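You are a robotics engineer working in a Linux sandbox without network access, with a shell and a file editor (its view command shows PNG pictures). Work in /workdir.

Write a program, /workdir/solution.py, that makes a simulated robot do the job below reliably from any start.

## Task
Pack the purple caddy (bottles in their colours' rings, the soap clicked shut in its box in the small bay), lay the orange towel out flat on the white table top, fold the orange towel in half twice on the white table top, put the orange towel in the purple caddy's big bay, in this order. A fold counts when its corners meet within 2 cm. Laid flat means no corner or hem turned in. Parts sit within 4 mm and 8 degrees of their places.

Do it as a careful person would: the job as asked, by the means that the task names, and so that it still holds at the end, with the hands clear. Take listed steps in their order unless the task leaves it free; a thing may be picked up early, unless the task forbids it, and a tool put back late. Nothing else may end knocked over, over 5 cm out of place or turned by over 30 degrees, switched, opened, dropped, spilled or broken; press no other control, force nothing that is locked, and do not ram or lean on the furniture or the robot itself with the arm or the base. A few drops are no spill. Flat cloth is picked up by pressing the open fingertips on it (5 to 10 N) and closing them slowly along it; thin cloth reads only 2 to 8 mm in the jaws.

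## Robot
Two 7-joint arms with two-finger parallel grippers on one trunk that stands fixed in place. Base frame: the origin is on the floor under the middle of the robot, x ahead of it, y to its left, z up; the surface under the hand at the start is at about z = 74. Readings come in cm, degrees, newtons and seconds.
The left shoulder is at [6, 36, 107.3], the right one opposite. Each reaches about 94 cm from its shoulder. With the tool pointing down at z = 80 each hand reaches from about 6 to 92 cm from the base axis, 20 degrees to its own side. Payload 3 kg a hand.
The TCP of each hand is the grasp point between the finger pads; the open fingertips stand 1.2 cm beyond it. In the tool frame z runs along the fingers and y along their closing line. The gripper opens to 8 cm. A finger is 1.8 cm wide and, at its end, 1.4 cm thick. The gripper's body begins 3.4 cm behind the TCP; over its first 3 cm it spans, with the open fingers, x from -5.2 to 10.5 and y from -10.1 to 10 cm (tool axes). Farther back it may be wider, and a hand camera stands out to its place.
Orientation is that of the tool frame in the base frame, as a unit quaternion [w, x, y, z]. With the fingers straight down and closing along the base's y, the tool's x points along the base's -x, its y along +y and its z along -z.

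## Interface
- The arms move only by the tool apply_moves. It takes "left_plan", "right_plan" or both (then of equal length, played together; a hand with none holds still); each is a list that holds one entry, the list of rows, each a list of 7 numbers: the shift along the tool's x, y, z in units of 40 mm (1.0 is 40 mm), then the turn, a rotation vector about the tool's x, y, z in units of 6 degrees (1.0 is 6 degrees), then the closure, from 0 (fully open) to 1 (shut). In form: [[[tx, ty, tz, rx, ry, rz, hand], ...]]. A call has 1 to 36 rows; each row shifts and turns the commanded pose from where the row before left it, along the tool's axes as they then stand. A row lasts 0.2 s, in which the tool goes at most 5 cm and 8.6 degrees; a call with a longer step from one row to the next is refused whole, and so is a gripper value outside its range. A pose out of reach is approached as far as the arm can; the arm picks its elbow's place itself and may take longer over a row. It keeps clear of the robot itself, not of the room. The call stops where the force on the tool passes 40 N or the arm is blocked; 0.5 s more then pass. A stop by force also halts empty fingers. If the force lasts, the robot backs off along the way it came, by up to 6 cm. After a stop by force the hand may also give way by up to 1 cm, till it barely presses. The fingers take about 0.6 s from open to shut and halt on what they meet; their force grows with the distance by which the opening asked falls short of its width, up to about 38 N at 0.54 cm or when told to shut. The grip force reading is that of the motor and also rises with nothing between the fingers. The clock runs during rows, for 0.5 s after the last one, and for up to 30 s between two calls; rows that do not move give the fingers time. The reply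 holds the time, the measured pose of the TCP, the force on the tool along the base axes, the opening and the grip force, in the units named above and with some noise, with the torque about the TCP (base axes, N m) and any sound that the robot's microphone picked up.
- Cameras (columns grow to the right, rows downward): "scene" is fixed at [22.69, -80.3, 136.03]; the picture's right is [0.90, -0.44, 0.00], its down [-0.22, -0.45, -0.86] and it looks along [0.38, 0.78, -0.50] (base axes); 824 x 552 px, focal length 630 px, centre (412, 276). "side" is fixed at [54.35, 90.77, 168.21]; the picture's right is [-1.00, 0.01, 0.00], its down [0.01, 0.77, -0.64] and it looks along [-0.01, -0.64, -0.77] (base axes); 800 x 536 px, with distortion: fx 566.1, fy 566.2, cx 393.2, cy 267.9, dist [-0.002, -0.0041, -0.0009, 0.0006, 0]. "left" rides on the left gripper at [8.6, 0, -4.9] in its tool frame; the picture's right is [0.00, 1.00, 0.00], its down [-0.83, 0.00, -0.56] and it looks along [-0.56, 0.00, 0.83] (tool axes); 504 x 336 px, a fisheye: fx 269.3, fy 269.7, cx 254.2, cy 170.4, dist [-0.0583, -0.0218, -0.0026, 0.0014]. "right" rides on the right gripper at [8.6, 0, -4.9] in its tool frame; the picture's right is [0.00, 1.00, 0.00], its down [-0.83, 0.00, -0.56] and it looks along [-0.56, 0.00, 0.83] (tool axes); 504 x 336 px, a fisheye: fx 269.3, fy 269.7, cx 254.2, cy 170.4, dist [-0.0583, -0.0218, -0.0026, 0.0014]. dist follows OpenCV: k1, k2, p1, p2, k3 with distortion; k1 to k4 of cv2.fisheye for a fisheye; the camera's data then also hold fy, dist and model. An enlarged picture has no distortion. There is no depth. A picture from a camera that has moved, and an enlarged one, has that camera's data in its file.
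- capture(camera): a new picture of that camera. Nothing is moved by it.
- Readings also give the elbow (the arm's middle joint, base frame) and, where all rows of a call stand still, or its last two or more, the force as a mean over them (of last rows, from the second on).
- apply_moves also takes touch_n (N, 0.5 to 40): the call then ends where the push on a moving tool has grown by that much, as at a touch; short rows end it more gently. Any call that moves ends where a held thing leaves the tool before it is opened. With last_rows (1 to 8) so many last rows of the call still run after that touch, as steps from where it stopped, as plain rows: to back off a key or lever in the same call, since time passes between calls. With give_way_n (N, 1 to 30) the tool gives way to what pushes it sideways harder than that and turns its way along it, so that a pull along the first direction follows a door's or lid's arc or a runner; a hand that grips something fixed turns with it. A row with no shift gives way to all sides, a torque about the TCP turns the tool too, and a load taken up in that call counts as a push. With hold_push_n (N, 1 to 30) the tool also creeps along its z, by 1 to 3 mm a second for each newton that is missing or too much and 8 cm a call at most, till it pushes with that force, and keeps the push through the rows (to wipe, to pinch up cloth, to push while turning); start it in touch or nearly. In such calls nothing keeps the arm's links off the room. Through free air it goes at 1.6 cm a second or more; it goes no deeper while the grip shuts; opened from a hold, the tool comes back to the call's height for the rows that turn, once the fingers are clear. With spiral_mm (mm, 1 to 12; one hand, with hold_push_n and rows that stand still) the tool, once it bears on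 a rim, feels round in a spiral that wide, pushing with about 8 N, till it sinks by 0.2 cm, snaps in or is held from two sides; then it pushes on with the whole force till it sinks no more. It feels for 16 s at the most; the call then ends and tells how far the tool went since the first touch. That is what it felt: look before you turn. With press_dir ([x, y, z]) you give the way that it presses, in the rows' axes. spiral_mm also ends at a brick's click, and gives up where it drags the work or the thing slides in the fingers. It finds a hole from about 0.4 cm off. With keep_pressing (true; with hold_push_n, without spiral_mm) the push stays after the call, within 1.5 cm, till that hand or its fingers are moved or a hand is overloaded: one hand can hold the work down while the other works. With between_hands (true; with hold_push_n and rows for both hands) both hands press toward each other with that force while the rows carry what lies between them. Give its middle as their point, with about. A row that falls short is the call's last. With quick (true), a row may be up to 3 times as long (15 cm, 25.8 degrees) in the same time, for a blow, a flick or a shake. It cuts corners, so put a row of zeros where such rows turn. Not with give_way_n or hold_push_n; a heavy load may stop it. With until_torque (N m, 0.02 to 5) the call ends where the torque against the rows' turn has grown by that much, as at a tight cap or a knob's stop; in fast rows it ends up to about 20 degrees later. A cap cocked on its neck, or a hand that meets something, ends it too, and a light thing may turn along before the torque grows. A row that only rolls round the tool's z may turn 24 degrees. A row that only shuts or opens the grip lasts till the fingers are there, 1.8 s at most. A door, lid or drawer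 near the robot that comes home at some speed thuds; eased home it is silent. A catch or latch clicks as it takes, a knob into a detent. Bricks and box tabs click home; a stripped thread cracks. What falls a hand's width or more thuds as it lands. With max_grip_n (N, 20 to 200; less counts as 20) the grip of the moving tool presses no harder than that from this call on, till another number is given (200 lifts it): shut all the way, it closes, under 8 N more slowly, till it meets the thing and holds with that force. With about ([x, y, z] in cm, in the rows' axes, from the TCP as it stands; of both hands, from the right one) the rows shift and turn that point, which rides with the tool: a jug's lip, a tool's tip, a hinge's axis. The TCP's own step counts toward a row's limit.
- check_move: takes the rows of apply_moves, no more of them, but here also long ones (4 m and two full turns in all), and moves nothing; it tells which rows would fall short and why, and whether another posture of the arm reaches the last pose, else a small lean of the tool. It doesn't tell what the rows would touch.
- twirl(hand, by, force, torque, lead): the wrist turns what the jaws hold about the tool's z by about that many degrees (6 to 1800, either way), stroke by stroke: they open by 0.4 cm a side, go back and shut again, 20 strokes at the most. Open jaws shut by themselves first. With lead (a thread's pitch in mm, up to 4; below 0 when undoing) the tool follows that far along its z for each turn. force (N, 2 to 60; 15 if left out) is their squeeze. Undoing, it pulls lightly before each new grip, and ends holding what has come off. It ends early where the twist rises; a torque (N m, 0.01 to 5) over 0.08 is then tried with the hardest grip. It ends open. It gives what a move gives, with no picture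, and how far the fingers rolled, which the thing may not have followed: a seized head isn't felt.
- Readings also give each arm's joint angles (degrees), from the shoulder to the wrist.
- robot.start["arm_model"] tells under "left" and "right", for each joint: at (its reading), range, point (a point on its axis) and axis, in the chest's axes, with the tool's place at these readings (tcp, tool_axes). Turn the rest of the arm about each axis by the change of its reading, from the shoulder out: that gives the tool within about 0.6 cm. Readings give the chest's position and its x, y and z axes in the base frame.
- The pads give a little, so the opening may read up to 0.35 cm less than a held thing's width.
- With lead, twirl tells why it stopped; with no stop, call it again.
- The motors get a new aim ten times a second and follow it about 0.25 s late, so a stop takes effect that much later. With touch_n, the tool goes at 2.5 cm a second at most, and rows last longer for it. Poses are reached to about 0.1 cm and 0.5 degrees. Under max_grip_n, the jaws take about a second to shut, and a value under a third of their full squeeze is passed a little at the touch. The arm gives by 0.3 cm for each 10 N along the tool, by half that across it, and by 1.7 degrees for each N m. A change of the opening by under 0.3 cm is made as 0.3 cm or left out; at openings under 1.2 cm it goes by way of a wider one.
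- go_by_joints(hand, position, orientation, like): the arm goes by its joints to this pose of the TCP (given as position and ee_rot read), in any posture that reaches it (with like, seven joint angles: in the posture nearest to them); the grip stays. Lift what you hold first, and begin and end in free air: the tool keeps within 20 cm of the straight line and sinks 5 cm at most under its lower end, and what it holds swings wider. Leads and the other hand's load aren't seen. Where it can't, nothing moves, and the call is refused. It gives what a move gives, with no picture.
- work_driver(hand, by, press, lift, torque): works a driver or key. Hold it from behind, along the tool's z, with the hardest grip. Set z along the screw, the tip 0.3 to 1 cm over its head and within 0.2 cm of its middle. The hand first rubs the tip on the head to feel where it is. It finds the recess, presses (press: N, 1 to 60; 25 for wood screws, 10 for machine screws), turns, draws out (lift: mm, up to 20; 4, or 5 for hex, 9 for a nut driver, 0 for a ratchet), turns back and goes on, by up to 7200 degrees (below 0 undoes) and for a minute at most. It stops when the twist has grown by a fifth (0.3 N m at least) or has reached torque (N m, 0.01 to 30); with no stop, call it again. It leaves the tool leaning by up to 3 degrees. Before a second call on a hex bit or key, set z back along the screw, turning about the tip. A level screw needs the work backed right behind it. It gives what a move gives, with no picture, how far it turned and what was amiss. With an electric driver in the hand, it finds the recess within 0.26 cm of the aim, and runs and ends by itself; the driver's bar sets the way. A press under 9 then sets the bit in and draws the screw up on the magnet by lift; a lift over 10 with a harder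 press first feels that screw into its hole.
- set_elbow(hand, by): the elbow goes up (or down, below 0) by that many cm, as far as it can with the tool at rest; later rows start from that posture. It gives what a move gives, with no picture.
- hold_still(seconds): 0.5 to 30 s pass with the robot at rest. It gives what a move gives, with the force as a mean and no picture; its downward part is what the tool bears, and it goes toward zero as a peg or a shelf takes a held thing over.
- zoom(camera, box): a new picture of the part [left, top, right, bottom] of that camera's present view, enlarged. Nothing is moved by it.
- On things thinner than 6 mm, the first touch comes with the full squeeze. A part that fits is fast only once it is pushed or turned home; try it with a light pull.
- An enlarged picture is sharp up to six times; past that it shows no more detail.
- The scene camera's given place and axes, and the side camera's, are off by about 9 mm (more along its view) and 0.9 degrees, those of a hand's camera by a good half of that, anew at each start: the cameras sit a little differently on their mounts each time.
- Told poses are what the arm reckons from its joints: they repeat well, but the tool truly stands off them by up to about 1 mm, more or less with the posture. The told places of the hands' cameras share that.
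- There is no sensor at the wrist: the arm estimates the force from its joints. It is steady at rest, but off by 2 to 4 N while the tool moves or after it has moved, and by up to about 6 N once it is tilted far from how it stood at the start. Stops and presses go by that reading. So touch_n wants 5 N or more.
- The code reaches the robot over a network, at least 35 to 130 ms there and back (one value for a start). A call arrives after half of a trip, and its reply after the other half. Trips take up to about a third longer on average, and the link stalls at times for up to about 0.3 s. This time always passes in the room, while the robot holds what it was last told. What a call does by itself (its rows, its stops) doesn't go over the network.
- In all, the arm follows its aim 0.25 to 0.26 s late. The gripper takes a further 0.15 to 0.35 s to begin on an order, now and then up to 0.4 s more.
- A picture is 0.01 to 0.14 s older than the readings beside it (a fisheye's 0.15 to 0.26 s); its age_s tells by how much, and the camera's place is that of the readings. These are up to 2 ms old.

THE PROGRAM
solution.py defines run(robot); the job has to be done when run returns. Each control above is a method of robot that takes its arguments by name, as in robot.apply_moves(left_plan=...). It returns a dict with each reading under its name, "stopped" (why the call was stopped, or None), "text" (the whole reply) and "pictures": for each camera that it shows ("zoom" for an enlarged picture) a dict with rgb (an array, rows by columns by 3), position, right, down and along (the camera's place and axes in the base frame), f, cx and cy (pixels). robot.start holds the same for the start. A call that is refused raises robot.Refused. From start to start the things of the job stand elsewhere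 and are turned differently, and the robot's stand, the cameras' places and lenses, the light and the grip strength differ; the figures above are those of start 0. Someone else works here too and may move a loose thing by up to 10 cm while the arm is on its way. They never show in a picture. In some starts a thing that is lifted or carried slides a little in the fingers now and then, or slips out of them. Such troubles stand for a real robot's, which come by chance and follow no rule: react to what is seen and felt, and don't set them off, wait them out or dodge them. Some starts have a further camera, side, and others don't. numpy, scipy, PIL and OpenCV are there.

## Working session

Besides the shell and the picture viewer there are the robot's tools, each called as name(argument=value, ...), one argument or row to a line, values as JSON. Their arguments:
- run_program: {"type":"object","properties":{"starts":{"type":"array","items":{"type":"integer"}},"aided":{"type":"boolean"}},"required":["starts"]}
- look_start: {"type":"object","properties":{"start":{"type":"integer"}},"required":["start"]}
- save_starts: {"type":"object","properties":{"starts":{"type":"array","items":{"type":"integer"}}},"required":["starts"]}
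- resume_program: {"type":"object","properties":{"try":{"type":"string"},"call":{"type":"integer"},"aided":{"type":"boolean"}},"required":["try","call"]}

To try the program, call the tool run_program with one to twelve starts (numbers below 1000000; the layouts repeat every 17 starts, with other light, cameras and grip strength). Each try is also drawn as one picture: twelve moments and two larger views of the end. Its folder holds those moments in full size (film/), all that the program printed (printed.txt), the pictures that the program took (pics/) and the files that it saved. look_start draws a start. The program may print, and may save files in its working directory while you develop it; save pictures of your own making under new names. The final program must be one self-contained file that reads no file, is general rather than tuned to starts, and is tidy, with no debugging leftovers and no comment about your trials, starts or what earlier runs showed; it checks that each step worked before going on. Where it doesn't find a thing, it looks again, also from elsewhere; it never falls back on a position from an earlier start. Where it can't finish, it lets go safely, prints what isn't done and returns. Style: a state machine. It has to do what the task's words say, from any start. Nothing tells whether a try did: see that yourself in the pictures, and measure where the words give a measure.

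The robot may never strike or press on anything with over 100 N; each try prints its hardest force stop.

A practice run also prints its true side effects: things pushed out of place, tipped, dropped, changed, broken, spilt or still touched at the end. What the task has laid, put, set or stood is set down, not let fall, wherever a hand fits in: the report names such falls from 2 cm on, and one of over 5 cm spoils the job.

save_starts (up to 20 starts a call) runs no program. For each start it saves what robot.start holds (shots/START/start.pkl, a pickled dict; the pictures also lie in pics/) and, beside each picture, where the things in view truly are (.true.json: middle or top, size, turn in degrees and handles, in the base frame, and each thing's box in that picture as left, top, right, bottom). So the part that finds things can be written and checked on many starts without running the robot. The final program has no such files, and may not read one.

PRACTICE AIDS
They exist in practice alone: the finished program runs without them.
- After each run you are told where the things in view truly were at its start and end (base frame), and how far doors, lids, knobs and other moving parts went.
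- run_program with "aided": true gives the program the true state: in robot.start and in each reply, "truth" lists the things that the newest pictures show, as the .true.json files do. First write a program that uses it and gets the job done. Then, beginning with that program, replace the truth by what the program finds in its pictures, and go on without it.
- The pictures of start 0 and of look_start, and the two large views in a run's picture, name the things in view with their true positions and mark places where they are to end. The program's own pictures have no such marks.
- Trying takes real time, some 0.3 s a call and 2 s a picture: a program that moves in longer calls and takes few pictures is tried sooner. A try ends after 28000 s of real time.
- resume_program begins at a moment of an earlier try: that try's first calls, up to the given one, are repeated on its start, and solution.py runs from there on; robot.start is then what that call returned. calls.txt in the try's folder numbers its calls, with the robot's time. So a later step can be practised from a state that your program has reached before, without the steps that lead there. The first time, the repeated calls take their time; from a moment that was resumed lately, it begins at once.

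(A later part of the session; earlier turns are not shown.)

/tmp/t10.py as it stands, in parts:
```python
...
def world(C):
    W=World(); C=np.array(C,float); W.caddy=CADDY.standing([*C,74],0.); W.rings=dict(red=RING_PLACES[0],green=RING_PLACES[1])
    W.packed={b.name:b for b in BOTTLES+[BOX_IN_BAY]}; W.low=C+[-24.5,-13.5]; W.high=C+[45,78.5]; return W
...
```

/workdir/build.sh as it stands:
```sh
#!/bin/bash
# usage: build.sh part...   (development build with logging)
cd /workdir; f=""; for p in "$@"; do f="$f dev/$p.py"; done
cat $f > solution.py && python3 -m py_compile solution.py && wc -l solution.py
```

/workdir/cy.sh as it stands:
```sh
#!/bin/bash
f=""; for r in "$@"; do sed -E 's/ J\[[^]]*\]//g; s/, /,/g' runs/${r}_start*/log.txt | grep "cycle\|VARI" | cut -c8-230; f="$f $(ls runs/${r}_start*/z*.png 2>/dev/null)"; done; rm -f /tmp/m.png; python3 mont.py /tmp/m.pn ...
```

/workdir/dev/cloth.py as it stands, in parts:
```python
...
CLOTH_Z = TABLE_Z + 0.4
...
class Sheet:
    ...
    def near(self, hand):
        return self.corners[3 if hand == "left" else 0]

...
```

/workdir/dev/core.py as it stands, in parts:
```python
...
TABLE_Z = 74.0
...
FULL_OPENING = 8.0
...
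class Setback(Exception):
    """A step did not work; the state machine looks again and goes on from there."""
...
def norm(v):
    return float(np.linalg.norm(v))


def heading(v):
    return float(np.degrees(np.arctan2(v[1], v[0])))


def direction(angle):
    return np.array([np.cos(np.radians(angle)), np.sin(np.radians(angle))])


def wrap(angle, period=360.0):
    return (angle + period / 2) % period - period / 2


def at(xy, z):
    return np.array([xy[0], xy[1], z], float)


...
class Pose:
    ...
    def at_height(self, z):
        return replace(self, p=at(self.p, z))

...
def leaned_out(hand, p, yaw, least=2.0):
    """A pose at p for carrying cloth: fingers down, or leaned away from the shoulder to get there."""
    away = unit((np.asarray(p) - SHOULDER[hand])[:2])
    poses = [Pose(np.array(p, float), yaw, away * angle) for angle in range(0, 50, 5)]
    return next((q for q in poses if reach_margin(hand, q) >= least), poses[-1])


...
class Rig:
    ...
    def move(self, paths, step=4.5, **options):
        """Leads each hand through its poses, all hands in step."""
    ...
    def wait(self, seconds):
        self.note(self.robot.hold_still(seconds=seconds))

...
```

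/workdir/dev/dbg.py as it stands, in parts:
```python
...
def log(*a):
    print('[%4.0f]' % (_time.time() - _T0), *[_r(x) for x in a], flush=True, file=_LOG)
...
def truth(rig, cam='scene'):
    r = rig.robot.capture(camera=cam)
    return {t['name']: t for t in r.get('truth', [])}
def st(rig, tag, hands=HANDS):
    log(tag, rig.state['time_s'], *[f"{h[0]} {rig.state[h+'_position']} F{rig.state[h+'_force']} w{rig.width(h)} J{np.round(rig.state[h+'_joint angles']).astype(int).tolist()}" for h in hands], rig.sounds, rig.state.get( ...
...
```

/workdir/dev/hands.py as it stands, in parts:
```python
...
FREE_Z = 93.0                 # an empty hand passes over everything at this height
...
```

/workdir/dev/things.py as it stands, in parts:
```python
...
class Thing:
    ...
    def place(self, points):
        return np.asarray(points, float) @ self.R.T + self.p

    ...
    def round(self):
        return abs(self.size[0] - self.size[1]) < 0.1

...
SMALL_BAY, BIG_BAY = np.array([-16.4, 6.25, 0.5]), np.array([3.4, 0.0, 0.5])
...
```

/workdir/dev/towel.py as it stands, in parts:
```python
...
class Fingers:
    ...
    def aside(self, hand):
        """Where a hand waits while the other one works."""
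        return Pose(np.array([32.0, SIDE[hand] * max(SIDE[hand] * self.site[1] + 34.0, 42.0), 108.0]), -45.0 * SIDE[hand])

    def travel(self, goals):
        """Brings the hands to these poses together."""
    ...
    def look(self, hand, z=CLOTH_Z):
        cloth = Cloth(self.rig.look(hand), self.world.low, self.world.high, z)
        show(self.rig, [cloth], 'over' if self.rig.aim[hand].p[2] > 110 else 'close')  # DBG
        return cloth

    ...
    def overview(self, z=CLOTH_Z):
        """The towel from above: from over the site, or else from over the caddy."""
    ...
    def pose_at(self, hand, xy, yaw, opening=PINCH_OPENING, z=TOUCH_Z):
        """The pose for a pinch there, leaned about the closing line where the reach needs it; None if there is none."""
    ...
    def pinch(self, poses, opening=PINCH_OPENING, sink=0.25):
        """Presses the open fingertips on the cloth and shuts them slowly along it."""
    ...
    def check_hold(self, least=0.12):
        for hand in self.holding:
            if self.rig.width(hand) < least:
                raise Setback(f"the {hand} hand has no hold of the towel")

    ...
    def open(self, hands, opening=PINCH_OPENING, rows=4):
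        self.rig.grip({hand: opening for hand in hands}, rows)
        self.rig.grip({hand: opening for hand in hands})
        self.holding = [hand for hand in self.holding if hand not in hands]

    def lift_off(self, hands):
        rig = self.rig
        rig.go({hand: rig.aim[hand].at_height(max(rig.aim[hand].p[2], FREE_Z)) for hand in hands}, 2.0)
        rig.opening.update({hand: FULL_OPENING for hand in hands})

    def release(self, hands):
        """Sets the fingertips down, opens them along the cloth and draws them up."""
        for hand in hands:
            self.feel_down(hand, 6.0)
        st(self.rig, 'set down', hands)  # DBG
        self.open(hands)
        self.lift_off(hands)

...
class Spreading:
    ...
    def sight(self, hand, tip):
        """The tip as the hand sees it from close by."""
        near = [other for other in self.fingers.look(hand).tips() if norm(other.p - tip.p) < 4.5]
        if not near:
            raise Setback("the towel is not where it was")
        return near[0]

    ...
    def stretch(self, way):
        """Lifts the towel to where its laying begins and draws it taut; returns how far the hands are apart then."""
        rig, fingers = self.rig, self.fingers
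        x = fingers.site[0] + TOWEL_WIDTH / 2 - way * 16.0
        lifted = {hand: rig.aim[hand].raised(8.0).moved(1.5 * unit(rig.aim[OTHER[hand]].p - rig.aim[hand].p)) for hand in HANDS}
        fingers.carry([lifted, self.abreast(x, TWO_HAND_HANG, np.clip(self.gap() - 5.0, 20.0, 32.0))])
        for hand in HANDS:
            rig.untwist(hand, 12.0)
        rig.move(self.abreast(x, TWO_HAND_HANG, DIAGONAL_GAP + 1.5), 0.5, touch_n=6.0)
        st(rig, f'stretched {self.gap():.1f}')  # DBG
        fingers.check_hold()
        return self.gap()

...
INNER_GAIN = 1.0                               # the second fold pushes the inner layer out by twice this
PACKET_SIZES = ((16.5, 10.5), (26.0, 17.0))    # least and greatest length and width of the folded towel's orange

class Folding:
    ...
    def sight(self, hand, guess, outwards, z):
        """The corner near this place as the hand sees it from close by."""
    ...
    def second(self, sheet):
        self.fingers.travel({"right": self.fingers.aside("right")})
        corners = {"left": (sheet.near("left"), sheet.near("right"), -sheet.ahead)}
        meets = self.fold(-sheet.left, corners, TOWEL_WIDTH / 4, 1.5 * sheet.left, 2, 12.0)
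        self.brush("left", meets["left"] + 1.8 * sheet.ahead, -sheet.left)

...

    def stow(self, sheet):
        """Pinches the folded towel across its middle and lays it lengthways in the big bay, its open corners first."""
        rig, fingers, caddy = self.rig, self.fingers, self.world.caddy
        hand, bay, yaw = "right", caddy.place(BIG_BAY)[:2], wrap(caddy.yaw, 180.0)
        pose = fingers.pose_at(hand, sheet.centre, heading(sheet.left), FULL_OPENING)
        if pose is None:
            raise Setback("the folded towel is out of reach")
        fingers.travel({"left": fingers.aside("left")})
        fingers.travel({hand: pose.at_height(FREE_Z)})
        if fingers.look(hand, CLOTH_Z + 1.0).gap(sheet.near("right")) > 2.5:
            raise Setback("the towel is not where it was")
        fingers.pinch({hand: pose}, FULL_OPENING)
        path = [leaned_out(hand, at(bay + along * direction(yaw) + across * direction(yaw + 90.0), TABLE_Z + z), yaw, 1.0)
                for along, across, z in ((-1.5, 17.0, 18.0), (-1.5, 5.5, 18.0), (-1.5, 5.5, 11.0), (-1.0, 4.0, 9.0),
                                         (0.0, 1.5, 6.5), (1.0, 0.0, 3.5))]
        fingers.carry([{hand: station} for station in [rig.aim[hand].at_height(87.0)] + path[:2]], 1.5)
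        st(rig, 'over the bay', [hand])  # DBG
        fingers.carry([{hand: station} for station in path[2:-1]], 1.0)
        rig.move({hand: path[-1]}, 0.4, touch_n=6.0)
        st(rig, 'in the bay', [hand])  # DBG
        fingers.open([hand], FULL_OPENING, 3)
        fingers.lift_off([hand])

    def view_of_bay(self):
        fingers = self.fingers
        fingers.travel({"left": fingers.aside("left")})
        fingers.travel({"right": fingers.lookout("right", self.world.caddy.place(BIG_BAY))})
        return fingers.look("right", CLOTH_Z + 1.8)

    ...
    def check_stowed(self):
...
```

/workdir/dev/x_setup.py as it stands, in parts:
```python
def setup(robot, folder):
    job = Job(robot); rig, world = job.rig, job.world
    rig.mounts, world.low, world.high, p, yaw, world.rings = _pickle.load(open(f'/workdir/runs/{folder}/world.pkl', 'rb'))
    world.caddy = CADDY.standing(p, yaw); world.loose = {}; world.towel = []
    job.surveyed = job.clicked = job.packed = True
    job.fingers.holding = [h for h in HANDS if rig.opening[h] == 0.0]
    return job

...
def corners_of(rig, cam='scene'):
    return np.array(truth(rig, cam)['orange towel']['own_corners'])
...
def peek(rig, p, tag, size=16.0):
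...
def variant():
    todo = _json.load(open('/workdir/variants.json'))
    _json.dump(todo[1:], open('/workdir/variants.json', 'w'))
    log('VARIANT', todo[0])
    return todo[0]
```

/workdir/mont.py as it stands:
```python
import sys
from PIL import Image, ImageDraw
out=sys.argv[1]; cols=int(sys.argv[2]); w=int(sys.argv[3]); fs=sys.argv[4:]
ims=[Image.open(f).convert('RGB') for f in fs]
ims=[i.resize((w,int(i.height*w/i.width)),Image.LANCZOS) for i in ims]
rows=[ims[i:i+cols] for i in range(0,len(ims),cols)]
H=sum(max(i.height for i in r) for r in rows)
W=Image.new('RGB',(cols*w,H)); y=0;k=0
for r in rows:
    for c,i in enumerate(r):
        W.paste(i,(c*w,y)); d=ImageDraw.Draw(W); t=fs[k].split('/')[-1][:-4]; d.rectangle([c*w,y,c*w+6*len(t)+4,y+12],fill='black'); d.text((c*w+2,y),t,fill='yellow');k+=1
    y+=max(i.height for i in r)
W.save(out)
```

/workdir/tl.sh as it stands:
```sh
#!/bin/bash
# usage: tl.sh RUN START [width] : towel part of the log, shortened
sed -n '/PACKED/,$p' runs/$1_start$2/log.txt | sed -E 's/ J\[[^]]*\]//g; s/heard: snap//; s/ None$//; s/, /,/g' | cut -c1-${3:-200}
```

resume_program(
  try="059_start10",
  call=352,
  aided=true,
)

```text
start 10: the program ran to its end; ended at 809 s after 65 calls; force stops 0; side effects: none; picture: runs/068_start10/film.png
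truly, at the start (base frame, cm): soap box middle [36.3, 16.4, 75.8], turned 89.0 degrees; soap bar middle [48.9, 10.4, 75.7], turned -120.0 degrees; shampoo bottle middle [27.6, 19.6, 79.5], turned 165.0 degrees; rinse bottle middle [61.0, 9.2, 79.5], turned -73.0 degrees; soap box lid middle [33.1, 4.7, 75.3], turned -167.0 degrees; orange towel middle [50.8, -20.5, 76.6], its own corners [[43.9, -11.3, 74.8], [51.8, -19.5, 74.3], [60.9, -31.7, 74.3], [45.8, -13.0, 78.8]], 22% lying open; white table top top [58.5, -17.5, 74.0], turned -90.0 degrees; purple caddy's big bay top [51.4, -50.0, 74.5], turned -90.0 degrees; bath caddy middle [48.0, -50.0, 76.9], turned -90.0 degrees; floor fan vanes middle [58.8, 51.9, 99.0], turned to 0.0 degrees (shut 0.0, open 180.0)
truly, at the end (base frame, cm): soap box middle [31.6, -43.8, 76.3], turned -90.0 degrees; shampoo bottle middle [31.7, -51.7, 80.0], turned 156.0 degrees; rinse bottle middle [31.5, -58.2, 80.0], turned -152.0 degrees; soap box lid middle [31.6, -43.8, 78.9], turned 90.0 degrees; orange towel middle [52.0, -14.4, 75.3], its own corners [[46.3, -25.5, 75.3], [45.4, -24.2, 76.0], [45.5, -24.2, 74.4], [45.8, -24.9, 75.1]], 26% lying open; white table top top [58.5, -17.5, 74.0], turned -90.0 degrees; purple caddy's big bay top [51.4, -50.0, 74.5], turned -90.0 degrees; floor fan vanes middle [58.8, 51.9, 99.0], turned to 0.0 degrees (shut 0.0, open 180.0); bath caddy middle [48.0, -50.0, 76.9], turned -90.0 degrees
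truly, parts that move: floor fan vanes turns from 0 (shut) to 180 (open) degrees: 0 at the start, 0 to 0 on the way, 0 at the end
```

resume_program(
  try="059_start10",
  call=352,
  aided=true,
)

```text
start 10: the program ran to its end; ended at 724 s after 27 calls; force stops 0; side effects: none; picture: runs/069_start10/film.png
truly, at the start (base frame, cm): soap box middle [36.3, 16.4, 75.8], turned 89.0 degrees; soap bar middle [48.9, 10.4, 75.7], turned -120.0 degrees; shampoo bottle middle [27.6, 19.6, 79.5], turned 165.0 degrees; rinse bottle middle [61.0, 9.2, 79.5], turned -73.0 degrees; soap box lid middle [33.1, 4.7, 75.3], turned -167.0 degrees; orange towel middle [50.8, -20.5, 76.6], its own corners [[43.9, -11.3, 74.8], [51.8, -19.5, 74.3], [60.9, -31.7, 74.3], [45.8, -13.0, 78.8]], 22% lying open; white table top top [58.5, -17.5, 74.0], turned -90.0 degrees; purple caddy's big bay top [51.4, -50.0, 74.5], turned -90.0 degrees; bath caddy middle [48.0, -50.0, 76.9], turned -90.0 degrees; floor fan vanes middle [58.8, 51.9, 99.0], turned to 0.0 degrees (shut 0.0, open 180.0)
truly, at the end (base frame, cm): soap box middle [31.6, -43.8, 76.3], turned -90.0 degrees; shampoo bottle middle [31.7, -51.7, 80.0], turned 156.0 degrees; rinse bottle middle [31.5, -58.2, 80.0], turned -152.0 degrees; soap box lid middle [31.6, -43.8, 78.9], turned 90.0 degrees; orange towel middle [56.5, -14.6, 75.6], its own corners [[48.0, -25.5, 74.9], [47.4, -23.6, 75.4], [58.8, -23.7, 74.3], [48.2, -24.8, 74.3]], 26% lying open; white table top top [58.5, -17.5, 74.0], turned -90.0 degrees; purple caddy's big bay top [51.4, -50.0, 74.5], turned -90.0 degrees; floor fan vanes middle [58.8, 51.9, 99.0], turned to 0.0 degrees (shut 0.0, open 180.0); bath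 caddy middle [48.0, -50.0, 76.9], turned -90.0 degrees
truly, parts that move: floor fan vanes turns from 0 (shut) to 180 (open) degrees: 0 at the start, 0 to 0 on the way, 0 at the end
```

```bash
cd /workdir; ./cy.sh 068 069
```

```text
VARIANT {'a': 11.5,'b': 4.3,'spin': 0,'see': 1,'n': 3,'path': [[0,11,20],[0,11,11.5],[0,8,10.3],[0,0.5,5.5],[0,0,3]]}
cycle [1.95,1.3,1.34,1.56,0.25,78.3] [[0.48,-0.82,1.0],[-0.52,0.38,1.8],[0.08,0.57,0.3],[-0.02,-0.12,0.9]]
cycle [1.79,1.56,1.55,1.7,0.26,78.1] [[0.47,-0.77,1.2],[-0.62,0.52,2.0],[0.07,0.52,0.3],[0.07,-0.27,0.9]]
cycle [1.72,1.7,1.71,1.58,0.26,77.7] [[0.55,-0.8,1.3],[-0.35,0.5,2.0],[-0.25,0.5,0.4],[0.05,-0.2,1.1]]
VARIANT {'a': 8,'b': 4.3,'spin': 0,'see': 1,'n': 3,'path': [[3,11,22],[3,11,12],[2,8,10.8],[0,0.5,5.5],[0,0,3]]}
cycle [1.25,1.3,9.2,11.4,0.26,79.1] [[-2.6,-1.1,0.9],[-3.2,0.8,1.4],[8.2,0.7,0.3],[-2.4,-0.4,0.3]]
```

View /tmp/m.png

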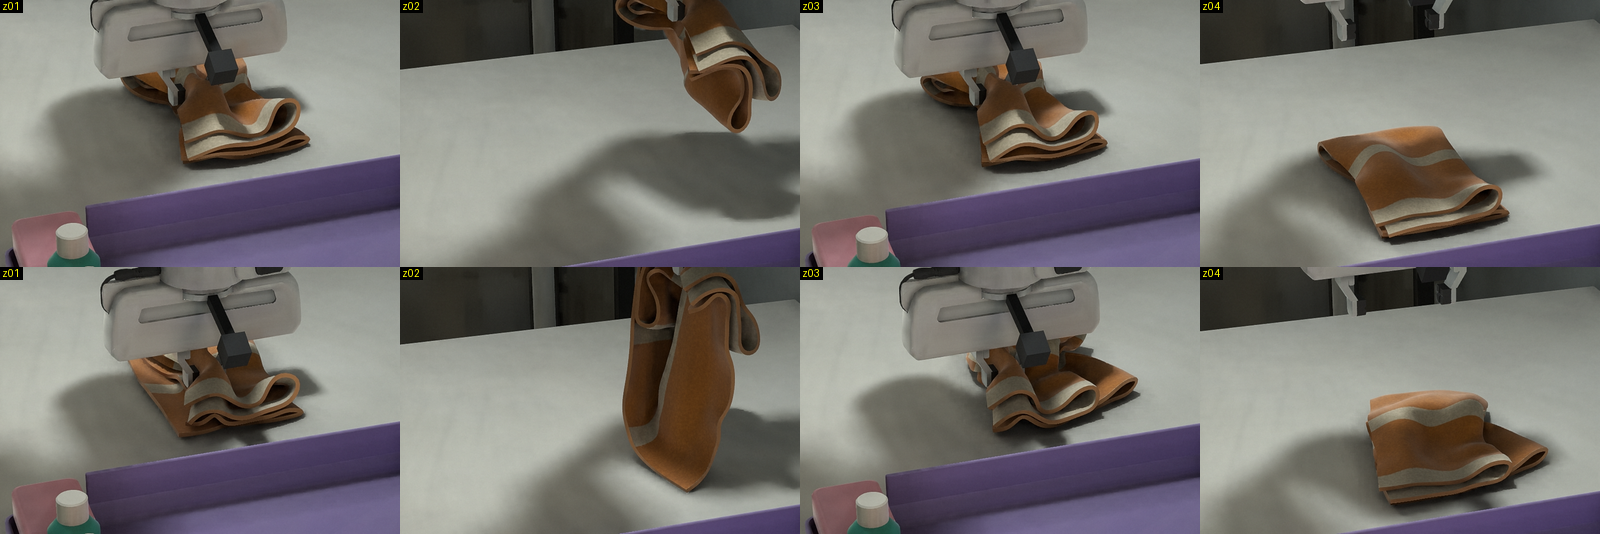

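```bash
cd /workdir
python3 - <<'E'
s=open('dev/towel.py').read()
a=s.index("    def stow(self, sheet):"); b=s.index("    def view_of_bay(self):")
s=s[:a]+'''    def stow(self, sheet):
        """Pinches the folded towel near its open side and draws it lengthways into the big bay, its closed side trailing."""
        rig, fingers, caddy = self.rig, self.fingers, self.world.caddy
        hand, bay, yaw = "right", caddy.place(BIG_BAY)[:2], wrap(caddy.yaw, 180.0)

        def grip(corner):
            pose = fingers.pose_at(hand, corner - 11.5 * sheet.left + 5.0 * sheet.ahead, heading(sheet.left), FULL_OPENING)
            if pose is None:
                raise Setback("the folded towel is out of reach")
            return pose
        fingers.travel({"left": fingers.aside("left")})
        fingers.travel({hand: grip(sheet.near("left")).at_height(FREE_Z)})
        corner = self.sight(hand, sheet.near("left"), (sheet.left, -sheet.ahead), CLOTH_Z + 1.2)
        fingers.pinch({hand: grip(corner)}, FULL_OPENING)
        fingers.check_hold(1.5)
        path = [leaned_out(hand, at(bay + across * direction(yaw + 90.0), TABLE_Z + z), yaw, 1.0) for across, z in STOWING]
        fingers.carry([{hand: station} for station in [rig.aim[hand].at_height(path[0].p[2])] + path[:2]], 1.5)
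        rig.wait(1.0)
        st(rig, 'over the bay', [hand])  # DBG
        fingers.carry([{hand: station} for station in path[2:-1]], 1.0)
        rig.move({hand: path[-1]}, 0.4, touch_n=6.0)
        st(rig, 'in the bay', [hand])  # DBG
        fingers.check_hold()
        fingers.open([hand], FULL_OPENING)
        fingers.lift_off([hand])

'''+s[b:]
s=s.replace("PACKET_SIZES = ","STOWING = ((17.0, 21.0), (-6.0, 21.0), (-6.0, 12.0), (-3.0, 10.8), (3.6, 6.0), (4.0, 3.5))      # across the bay, and height\nPACKET_SIZES = ")
open('dev/towel.py','w').write(s)
E
cat > dev/x_stow2.py <<'E'

def spread(t):
    return max(norm((a - b)[:2]) for a in t for b in t)

def run(robot):
    V = variant()
    job = setup(robot, V.get('world', '041_start10')); rig, sp, f, fo = job.rig, job.spreading, job.fingers, job.folding
    f.holding = []; rig.opening['left'] = 8.0
    if V.get('fold'):
        fo.second(f.look('left', CLOTH_Z + 0.5).sheet())
    sheet = f.overview(CLOTH_Z + 1.0).sheet()
    t0 = corners_of(rig)
    bay = job.world.caddy.place(BIG_BAY)
    if V.get('see'):
        carry = f.carry
        def seen(stations, step):
            if step > 1.2: return carry(stations, step)
            for s in stations: carry([s], step); peek(rig, bay + [0, 0, 4], 'lay', 20.)
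        f.carry = seen
    fo.stow(sheet)
    peek(rig, bay + [0, 0, 2], 'end', 20.)
    fo.check_stowed()
    r = truth(rig)['orange towel']; t = np.array(r['own_corners'])
    log('cycle', spread(t0), spread(t), r.get('lies_open'), r['top_z'], t - at(t.mean(axis=0), 74.5), t.mean(axis=0) - bay)
E
./build.sh core view things plan world hands survey packing cloth towel dbg job x_setup x_stow2; echo '[{"see":1}]' > variants.json
```

```text
2406 solution.py
```

resume_program(
  try="059_start10",
  call=352,
  aided=true,
)

```text
start 10: the program ran to its end; ended at 740 s after 37 calls; force stops 0; side effects: none; picture: runs/070_start10/film.png
truly, at the start (base frame, cm): soap box middle [36.3, 16.4, 75.8], turned 89.0 degrees; soap bar middle [48.9, 10.4, 75.7], turned -120.0 degrees; shampoo bottle middle [27.6, 19.6, 79.5], turned 165.0 degrees; rinse bottle middle [61.0, 9.2, 79.5], turned -73.0 degrees; soap box lid middle [33.1, 4.7, 75.3], turned -167.0 degrees; orange towel middle [50.8, -20.5, 76.6], its own corners [[43.9, -11.3, 74.8], [51.8, -19.5, 74.3], [60.9, -31.7, 74.3], [45.8, -13.0, 78.8]], 22% lying open; white table top top [58.5, -17.5, 74.0], turned -90.0 degrees; purple caddy's big bay top [51.4, -50.0, 74.5], turned -90.0 degrees; bath caddy middle [48.0, -50.0, 76.9], turned -90.0 degrees; floor fan vanes middle [58.8, 51.9, 99.0], turned to 0.0 degrees (shut 0.0, open 180.0)
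truly, at the end (base frame, cm): soap box middle [31.6, -43.8, 76.3], turned -90.0 degrees; shampoo bottle middle [31.7, -51.7, 80.0], turned 156.0 degrees; rinse bottle middle [31.5, -58.2, 80.0], turned -152.0 degrees; soap box lid middle [31.6, -43.8, 78.9], turned 90.0 degrees; orange towel middle [51.2, -47.4, 75.7], its own corners [[39.5, -42.3, 75.8], [40.9, -41.2, 76.5], [40.6, -41.6, 74.8], [40.2, -42.1, 75.3]], 27% lying open; white table top top [58.5, -17.5, 74.0], turned -90.0 degrees; purple caddy's big bay top [51.4, -50.0, 74.5], turned -90.0 degrees; floor fan vanes middle [58.8, 51.9, 99.0], turned to 0.0 degrees (shut 0.0, open 180.0); bath caddy middle [48.0, -50.0, 76.9], turned -90.0 degrees
truly, parts that move: floor fan vanes turns from 0 (shut) to 180 (open) degrees: 0 at the start, 0 to 0 on the way, 0 at the end
```

```bash
cd /workdir; ./cy.sh 070; grep "pinched\|stowed" runs/070*/log.txt | cut -c1-150
```

```text
VARIANT {'see': 1}
cycle 1.3 1.78 0.27 78.7 [[-0.8,-0.5,1.3],[0.6,0.6,2.0],[0.3,0.2,0.3],[-0.1,-0.3,0.8]] [-11.04,8.15,1.1]
[  36] pinched 706.4 r [52.33, -14.47, 76.9] F[2.6, -0.1, 5.6] w1.79 J[19, 28, 5, 134, -7, 18, -63]  None
[ 160]    stowed [[-8.42, -4.64], [10.78, 9.56]] [19.2, 14.2] 0.23
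[ 160]    TRUE stowed [[39.5, -42.3, 75.8], [40.9, -41.2, 76.5], [40.6, -41.6, 74.8], [40.2, -42.1, 75.3]] 0.27 78.7
```

View /tmp/m.png

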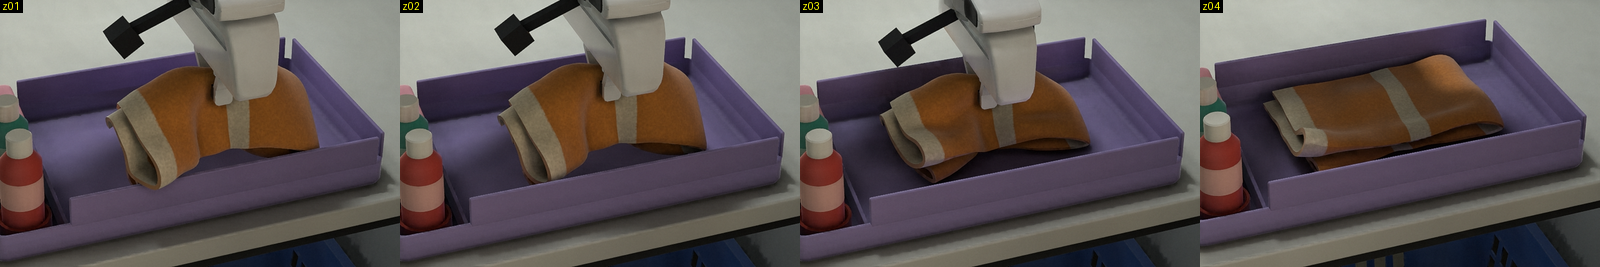

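```bash
cd /workdir; cat > sp.sh <<'E'
#!/bin/bash
# short story of the spreading
for s in "${@:2}"; do echo "== $s"; ./tl.sh $1 $s 2000 | python3 -c "
import sys,re
out=[]
for l in sys.stdin:
    l=l[7:].strip()
    if l.startswith('STATE FOLD'): out.append('FOLD')
    elif l.startswith('STATE SMOOTH'): out.append('smooth')
    elif l.startswith('STATE STOW'): out.append('STOW')
    elif l.startswith('cloth'): m=re.match(r'cloth (\d+) share (\S+)',l); out.append('\n [%s:%s]'%m.groups())
    elif l.startswith('tips'): out.append('begin'+('' if l.endswith('hem') else '(hem)'))
    elif l.startswith('pinched'): out.append('p'+','.join(a+b for a,b in re.findall(r'([lr]) \[\S+ F\S+ w(\S+)',l)))
    elif l.startswith('grips'): out.append('f'+l[l.rindex('['):])
    elif l.startswith('trailing'): out.append('T'+str([round(x) for x in eval(l[l.rindex('['):])[:2]]).replace(' ',''))
    elif l.startswith('stretched'): out.append('S'+l.split()[1])
    elif l.startswith('glance'): out.append('gl'+l.split()[2])
    elif l.startswith('flaps'): out.append('flaps('+' '.join(l.split()[1:4])+')')
    elif l.startswith('set down'): out.append('down')
    elif l.startswith('SETBACK'): out.append('!!'+l[17:60])
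print(' '.join(out))
"; done
E
chmod +x sp.sh; ./sp.sh 060 51 52 53 54 55 56 58 59 60 61 62
```

```text
== 51

 [1:0.24] 
 [2:0.24] begin pl0.95 f[0.23] T[17,11] down 
 [5:0.21] 
 [6:0.25] begin pl0.85 f[0.29] T[35,29] pr0.48 f[0.29] S43.9 T[35,33] pl1.29 f[0.26] S41.6 T[31,24] pr0.58 f[0.26] S40.2 T[43,17] pl0.71 f[0.27] S47.0 gl0.01 down 
 [17:0.53] flaps(right 1.0 -0.58) T[43] pl0.68 f[0.18] S47.0 gl-0.01 down 
 [21:0.48] flaps(right -1.0 -0.57) pl0.44 f[0.3] S38.8 down 
 [23:0.8] 
 [24:0.83] smooth !!the towel is not where it was') 781.3 l [49 
 [28:0.94] 
 [29:0.96] smooth 
 [32:0.99] 
 [33:1.02] FOLD pl1.29,r0.54 
 [38:0.49] 
 [39:0.5] FOLD pl0.85 
 [42:0.25] 
 [43:0.24] STOW pr1.67 
 [45:0.19]
== 52

 [1:0.26] 
 [2:0.25] begin pr0.41 f[0.22] T[35,34] pl0.51 f[0.29] S47.0 gl0.75 down 
 [7:0.53] flaps(left -1.0 0.29) pr0.17 f[0.29] !!the left hand did not get to [ 38.8  22.3 1 T[44,22] pr0.54 f[0.27] S47.0 gl0.77 down 
 [12:0.54] flaps(right 1.0 0.85) pl0.03 !!the left hand has no hold of the towel') 61 T[40,16] pl0.61 f[0.17] S47.0 gl0.65 down 
 [17:0.53] flaps(right 1.0 0.79) pl0.37 f[0.28] S36.6 down 
 [19:0.83] 
 [20:0.83] smooth !!the towel is not where it was') 752.6 l [66 
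 [23:0.83] 
 [24:0.83] smooth !!the towel is not where it was') 773.8 l [66 
 [27:0.83] 
 [28:0.83] begin pl0.48 f[0.28] T[38] pr0.41 f[0.29] S47.0 gl-0.04 down 
 [33:0.55] flaps(right -1.0 -0.85) pl0.54 f[0.28] S36.8 down 
 [35:0.83] 
 [36:0.83] smooth 
 [41:0.94] 
 [42:0.94] smooth 
 [47:0.93] 
 [48:0.93] smooth 
 [53:0.94] 
 [54:0.93] begin(hem) pl0.51,r0.41 f[0.29,0.29] S38.1 down 
 [57:0.86] 
 [58:0.86] smooth 
 [63:0.95] 
 [64:0.94]
== 53

 [1:0.23] 
 [2:0.23] begin pr0.34 f[0.21] T[33,22] pl0.7 f[0.28] S42.1 T[33,33] pr0.65 f[0.3] S41.0 T[38,9] pl0.54 f[0.29] S47.0 gl0.45 down 
 [11:0.51] flaps(left -1.0 0.47) pr0.47 f[0.29] S37.0 down 
 [13:0.88] 
 [14:0.88] smooth 
 [19:1.0] 
 [20:1.0] FOLD pl1.31,r0.85 
 [25:0.49] 
 [26:0.49] FOLD pl0.86 
 [29:0.24] 
 [30:0.24] STOW pr1.83 
 [32:0.2]
== 54

 [1:0.23] 
 [2:0.24] begin pr1.44 f[0.17] T[12,13] down 
 [5:0.21] 
 [6:0.19] begin pr1.02 f[0.22] T[25] !!the towel is not where it was') 571.7 l [67 T[25] !!the towel is not where it was') 606.5 l [67 T[25,16] !!the towel is not where it was') 641.1 l [67 T[25,16] !!the towel is not where it was') 675.7 l [67 T[25,16] !!the towel is not where it was') 710.3 l [67 T[24] !!the towel is not where it was') 744.6 l [67 T[25,16] !!the towel is not where it was') 779.3 l [66 T[24,16] !!the towel is not where it was') 814.1 l [66 !!the right hand did not get to [ 77.4 -16.7 
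== 55

 [1:0.24] 
 [2:0.22] begin pr0.51 f[0.21] T[40,37] pl0.48 f[0.27] S47.0 gl0.3 down 
 [7:0.37] flaps(left -1.0 -0.25) T[44,2] pr0.7 f[0.2] S47.0 gl0.5 down 
 [11:0.56] flaps(left -1.0 0.57) pr0.42 f[0.29] S37.6 down 
 [13:0.82] 
 [14:0.83] smooth !!the towel is not where it was') 578.5 l [48 
 [18:0.92] 
 [19:0.93] smooth 
 [22:0.99] 
 [23:1.0] FOLD pl0.55,r1.06 
 [28:0.49] 
 [29:0.5] FOLD pl0.79 
 [32:0.23] 
 [33:0.25] STOW pr1.67 
 [35:0.19]
== 56

 [1:0.22] 
 [2:0.22] begin pr0.38 f[0.17] T[36,30] pl0.61 f[0.27] S47.0 gl0.15 down 
 [7:0.46] flaps(left -1.0 -0.16) T[41,27] pr0.5 f[0.27] S47.0 gl-0.58 down 
 [11:0.47] flaps(right -1.0 -0.67) pl0.46 f[0.28] S37.6 down 
 [13:0.89] 
 [14:0.9] smooth 
 [19:1.0] 
 [20:1.01] FOLD pl1.3,r1.14 
 [25:0.49] 
 [26:0.5] FOLD pl0.85 
 [29:0.26] 
 [30:0.25] STOW pr1.7 
 [32:0.2]
== 58

 [1:0.23] 
 [2:0.23] begin pl1.22 f[0.16] T[15,15] down 
 [5:0.24] 
 [6:0.28] begin pl0.84 f[0.3] T[26,22] !!the right hand did not get to [51.9 25.1 93 T[26,23] !!the right hand did not get to [51.5 25.4 93 T[26,24] !!the right hand did not get to [51.1 26.3 93 T[25,25] pr1.25 f[0.25] S29.8 T[23,23] down 
 [14:0.22] 
 [15:0.21] begin pl1.07 f[0.3] T[14,8] down 
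 [18:0.21] 
 [19:0.22] begin pl0.67 f[0.3] T[34,17] pr0.49 f[0.28] S47.0 gl-0.38 down 
 [24:0.58] flaps(right -1.0 -0.71) pl0.41 f[0.3] S37.6 down 
 [26:0.86] 
 [27:0.87] begin(hem) pl0.46,r0.52 f[0.27,0.25] S38.7 down 
 [30:0.92] 
 [31:0.93] smooth 
 [36:0.99] 
 [37:1.01] FOLD pl1.28,r1.22 
 [42:0.5] 
 [43:0.5] FOLD pl1.16 
 [46:0.25] 
 [47:0.25] STOW pr2.06 
 [49:0.2]
== 59

 [1:0.23] 
 [2:0.23] begin pr0.81 f[0.26] T[32,28] pl0.65 f[0.37] S47.0 gl-0.37 down 
 [7:0.56] flaps(left 1.0 0.85) T[38,27] pr0.72 f[0.28] S47.0 gl-0.2 down 
 [11:0.51] flaps(right -1.0 0.44) T[43,35] pl0.87 f[0.25] S47.0 gl-0.12 down 
 [15:0.53] flaps(left 1.0 0.7) T[35,25] pr0.75 f[0.27] S47.0 gl-0.21 down 
 [19:0.43] flaps(right -1.0 0.54) T[42,18] pl0.81 f[0.25] S47.0 gl-0.09 down 
 [23:0.51] flaps(left 1.0 0.68) T[37,25] pr0.72 f[0.27] S47.0 gl-0.24 down 
 [27:0.46] flaps(right -1.0 0.55) T[42,38] pl0.85 f[0.21] S47.0 gl-0.19 down 
 [31:0.47] flaps(left 1.0 0.61) T[42] pr0.68 f[0.28] S47.0 gl-0.28 down 
 [35:0.47] flaps(right -1.0 0.7) T[42,25] pl0.7 f[0.26] S47.0 gl0.06 down 
 [39:0.52] flaps(left -1.0 0.74) pr0.48 f[0.29] S37.8 down 
 [41:0.73] 
 [42:0.75] begin pl0.52 f[0.28] T[42] pr0.53 f[0.28] S47.0 gl-0.66 down 
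 [47:0.56] flaps(right -1.0 0.66) T[39,26] pl0.64 f[0.26] S47.0 gl-0.0 down 
 [51:0.56] flaps(left 1.0 0.51) T[41,10] pr0.72 f[0.24] !!the left hand did not get to [ 40.3  27.3 1 S47.0 gl0.61 down 
 [55:0.53] flaps(left -1.0 0.47) pr0.42 f[0.27] S38.4 down 
 [57:0.87] 
 [58:0.88] smooth 
 [61:0.95] 
 [62:0.97] smooth 
 [67:0.98] 
 [68:0.99]
== 60

 [1:0.23] 
 [2:0.24] begin pl1.5 f[0.17] T[19,16] down 
 [5:0.26] 
 [6:0.27] begin pl0.73 f[0.2] T[39,30] pr0.53 f[0.29] S47.0 gl-0.46 down 
 [11:0.59] flaps(right -1.0 -0.64) pl0.38 f[0.27] S37.9 down 
 [13:0.91] 
 [14:0.92] smooth 
 [19:1.0] 
 [20:1.01] FOLD pl1.5,r1.36 
 [25:0.49] 
 [26:0.5] FOLD pl1.12 
 [29:0.25] 
 [30:0.25] STOW pr2.2 
 [32:0.2]
== 61

 [1:0.23] 
 [2:0.21] begin pr0.39 f[0.19] T[36,24] pl0.47 f[0.27] S47.0 gl0.12 down 
 [7:0.5] flaps(left -1.0 0.18) pr0.35 f[0.29] S39.7 down 
 [9:0.91] 
 [10:0.92] smooth 
 [15:1.01] 
 [16:1.0] FOLD pl1.17,r1.25 
 [21:0.49] 
 [22:0.49] FOLD pl0.78 
 [25:0.25] 
 [26:0.24] STOW pr1.72 
 [28:0.21]
== 62

 [1:0.24] 
 [2:0.23] begin pr0.42 f[0.21] T[37,28] pl0.48 f[0.27] S47.0 gl0.55 down 
 [7:0.45] flaps(left -1.0 -0.33) T[44] pr0.66 f[0.26] S47.0 gl0.58 down 
 [11:0.59] flaps(left -1.0 0.62) pr0.39 f[0.28] S37.4 down 
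 [13:0.89] 
 [14:0.89] smooth 
 [19:1.01] 
 [20:1.01] FOLD pl0.48,r1.11 
 [25:0.49] 
 [26:0.49] FOLD pl0.78 
 [29:0.25] 
 [30:0.24] STOW pr1.62 
 [32:0.2]
```

```bash
cd /workdir; ls; ls dev; wc -l dev/*.py; cat build.sh
```

```text
__pycache__
build.sh
cy.sh
dev
dev_v1
fails.sh
lib.py
mont.py
pics
runs
shots
solution.py
sp.sh
start0
summ.py
tl.sh
tm.py
tz.py
variants.json
base0.py
cloth.py
core.py
dbg.py
hands.py
job.py
packing.py
plan.py
survey.py
things.py
towel.py
view.py
view_old.py
world.py
x_brush.py
x_cloth.py
x_cycle.py
x_fold.py
x_fold_hem.py
x_fold_mid.py
x_lay.py
x_pack.py
x_run.py
x_run2.py
x_setup.py
x_stow.py
x_stow2.py
    53 dev/base0.py
   128 dev/cloth.py
   280 dev/core.py
    47 dev/dbg.py
   173 dev/hands.py
   190 dev/job.py
   180 dev/packing.py
   146 dev/plan.py
   175 dev/survey.py
   275 dev/things.py
   481 dev/towel.py
   148 dev/view.py
   111 dev/view_old.py
   131 dev/world.py
    21 dev/x_brush.py
   100 dev/x_cloth.py
    37 dev/x_cycle.py
    25 dev/x_fold.py
    31 dev/x_fold_hem.py
    25 dev/x_fold_mid.py
    30 dev/x_lay.py
    60 dev/x_pack.py
    46 dev/x_run.py
    29 dev/x_run2.py
    28 dev/x_setup.py
    41 dev/x_stow.py
    24 dev/x_stow2.py
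  3015 total
#!/bin/bash
# usage: build.sh part...   (development build with logging)
cd /workdir; f=""; for p in "$@"; do f="$f dev/$p.py"; done
cat $f > solution.py && python3 -m py_compile solution.py && wc -l solution.py
```

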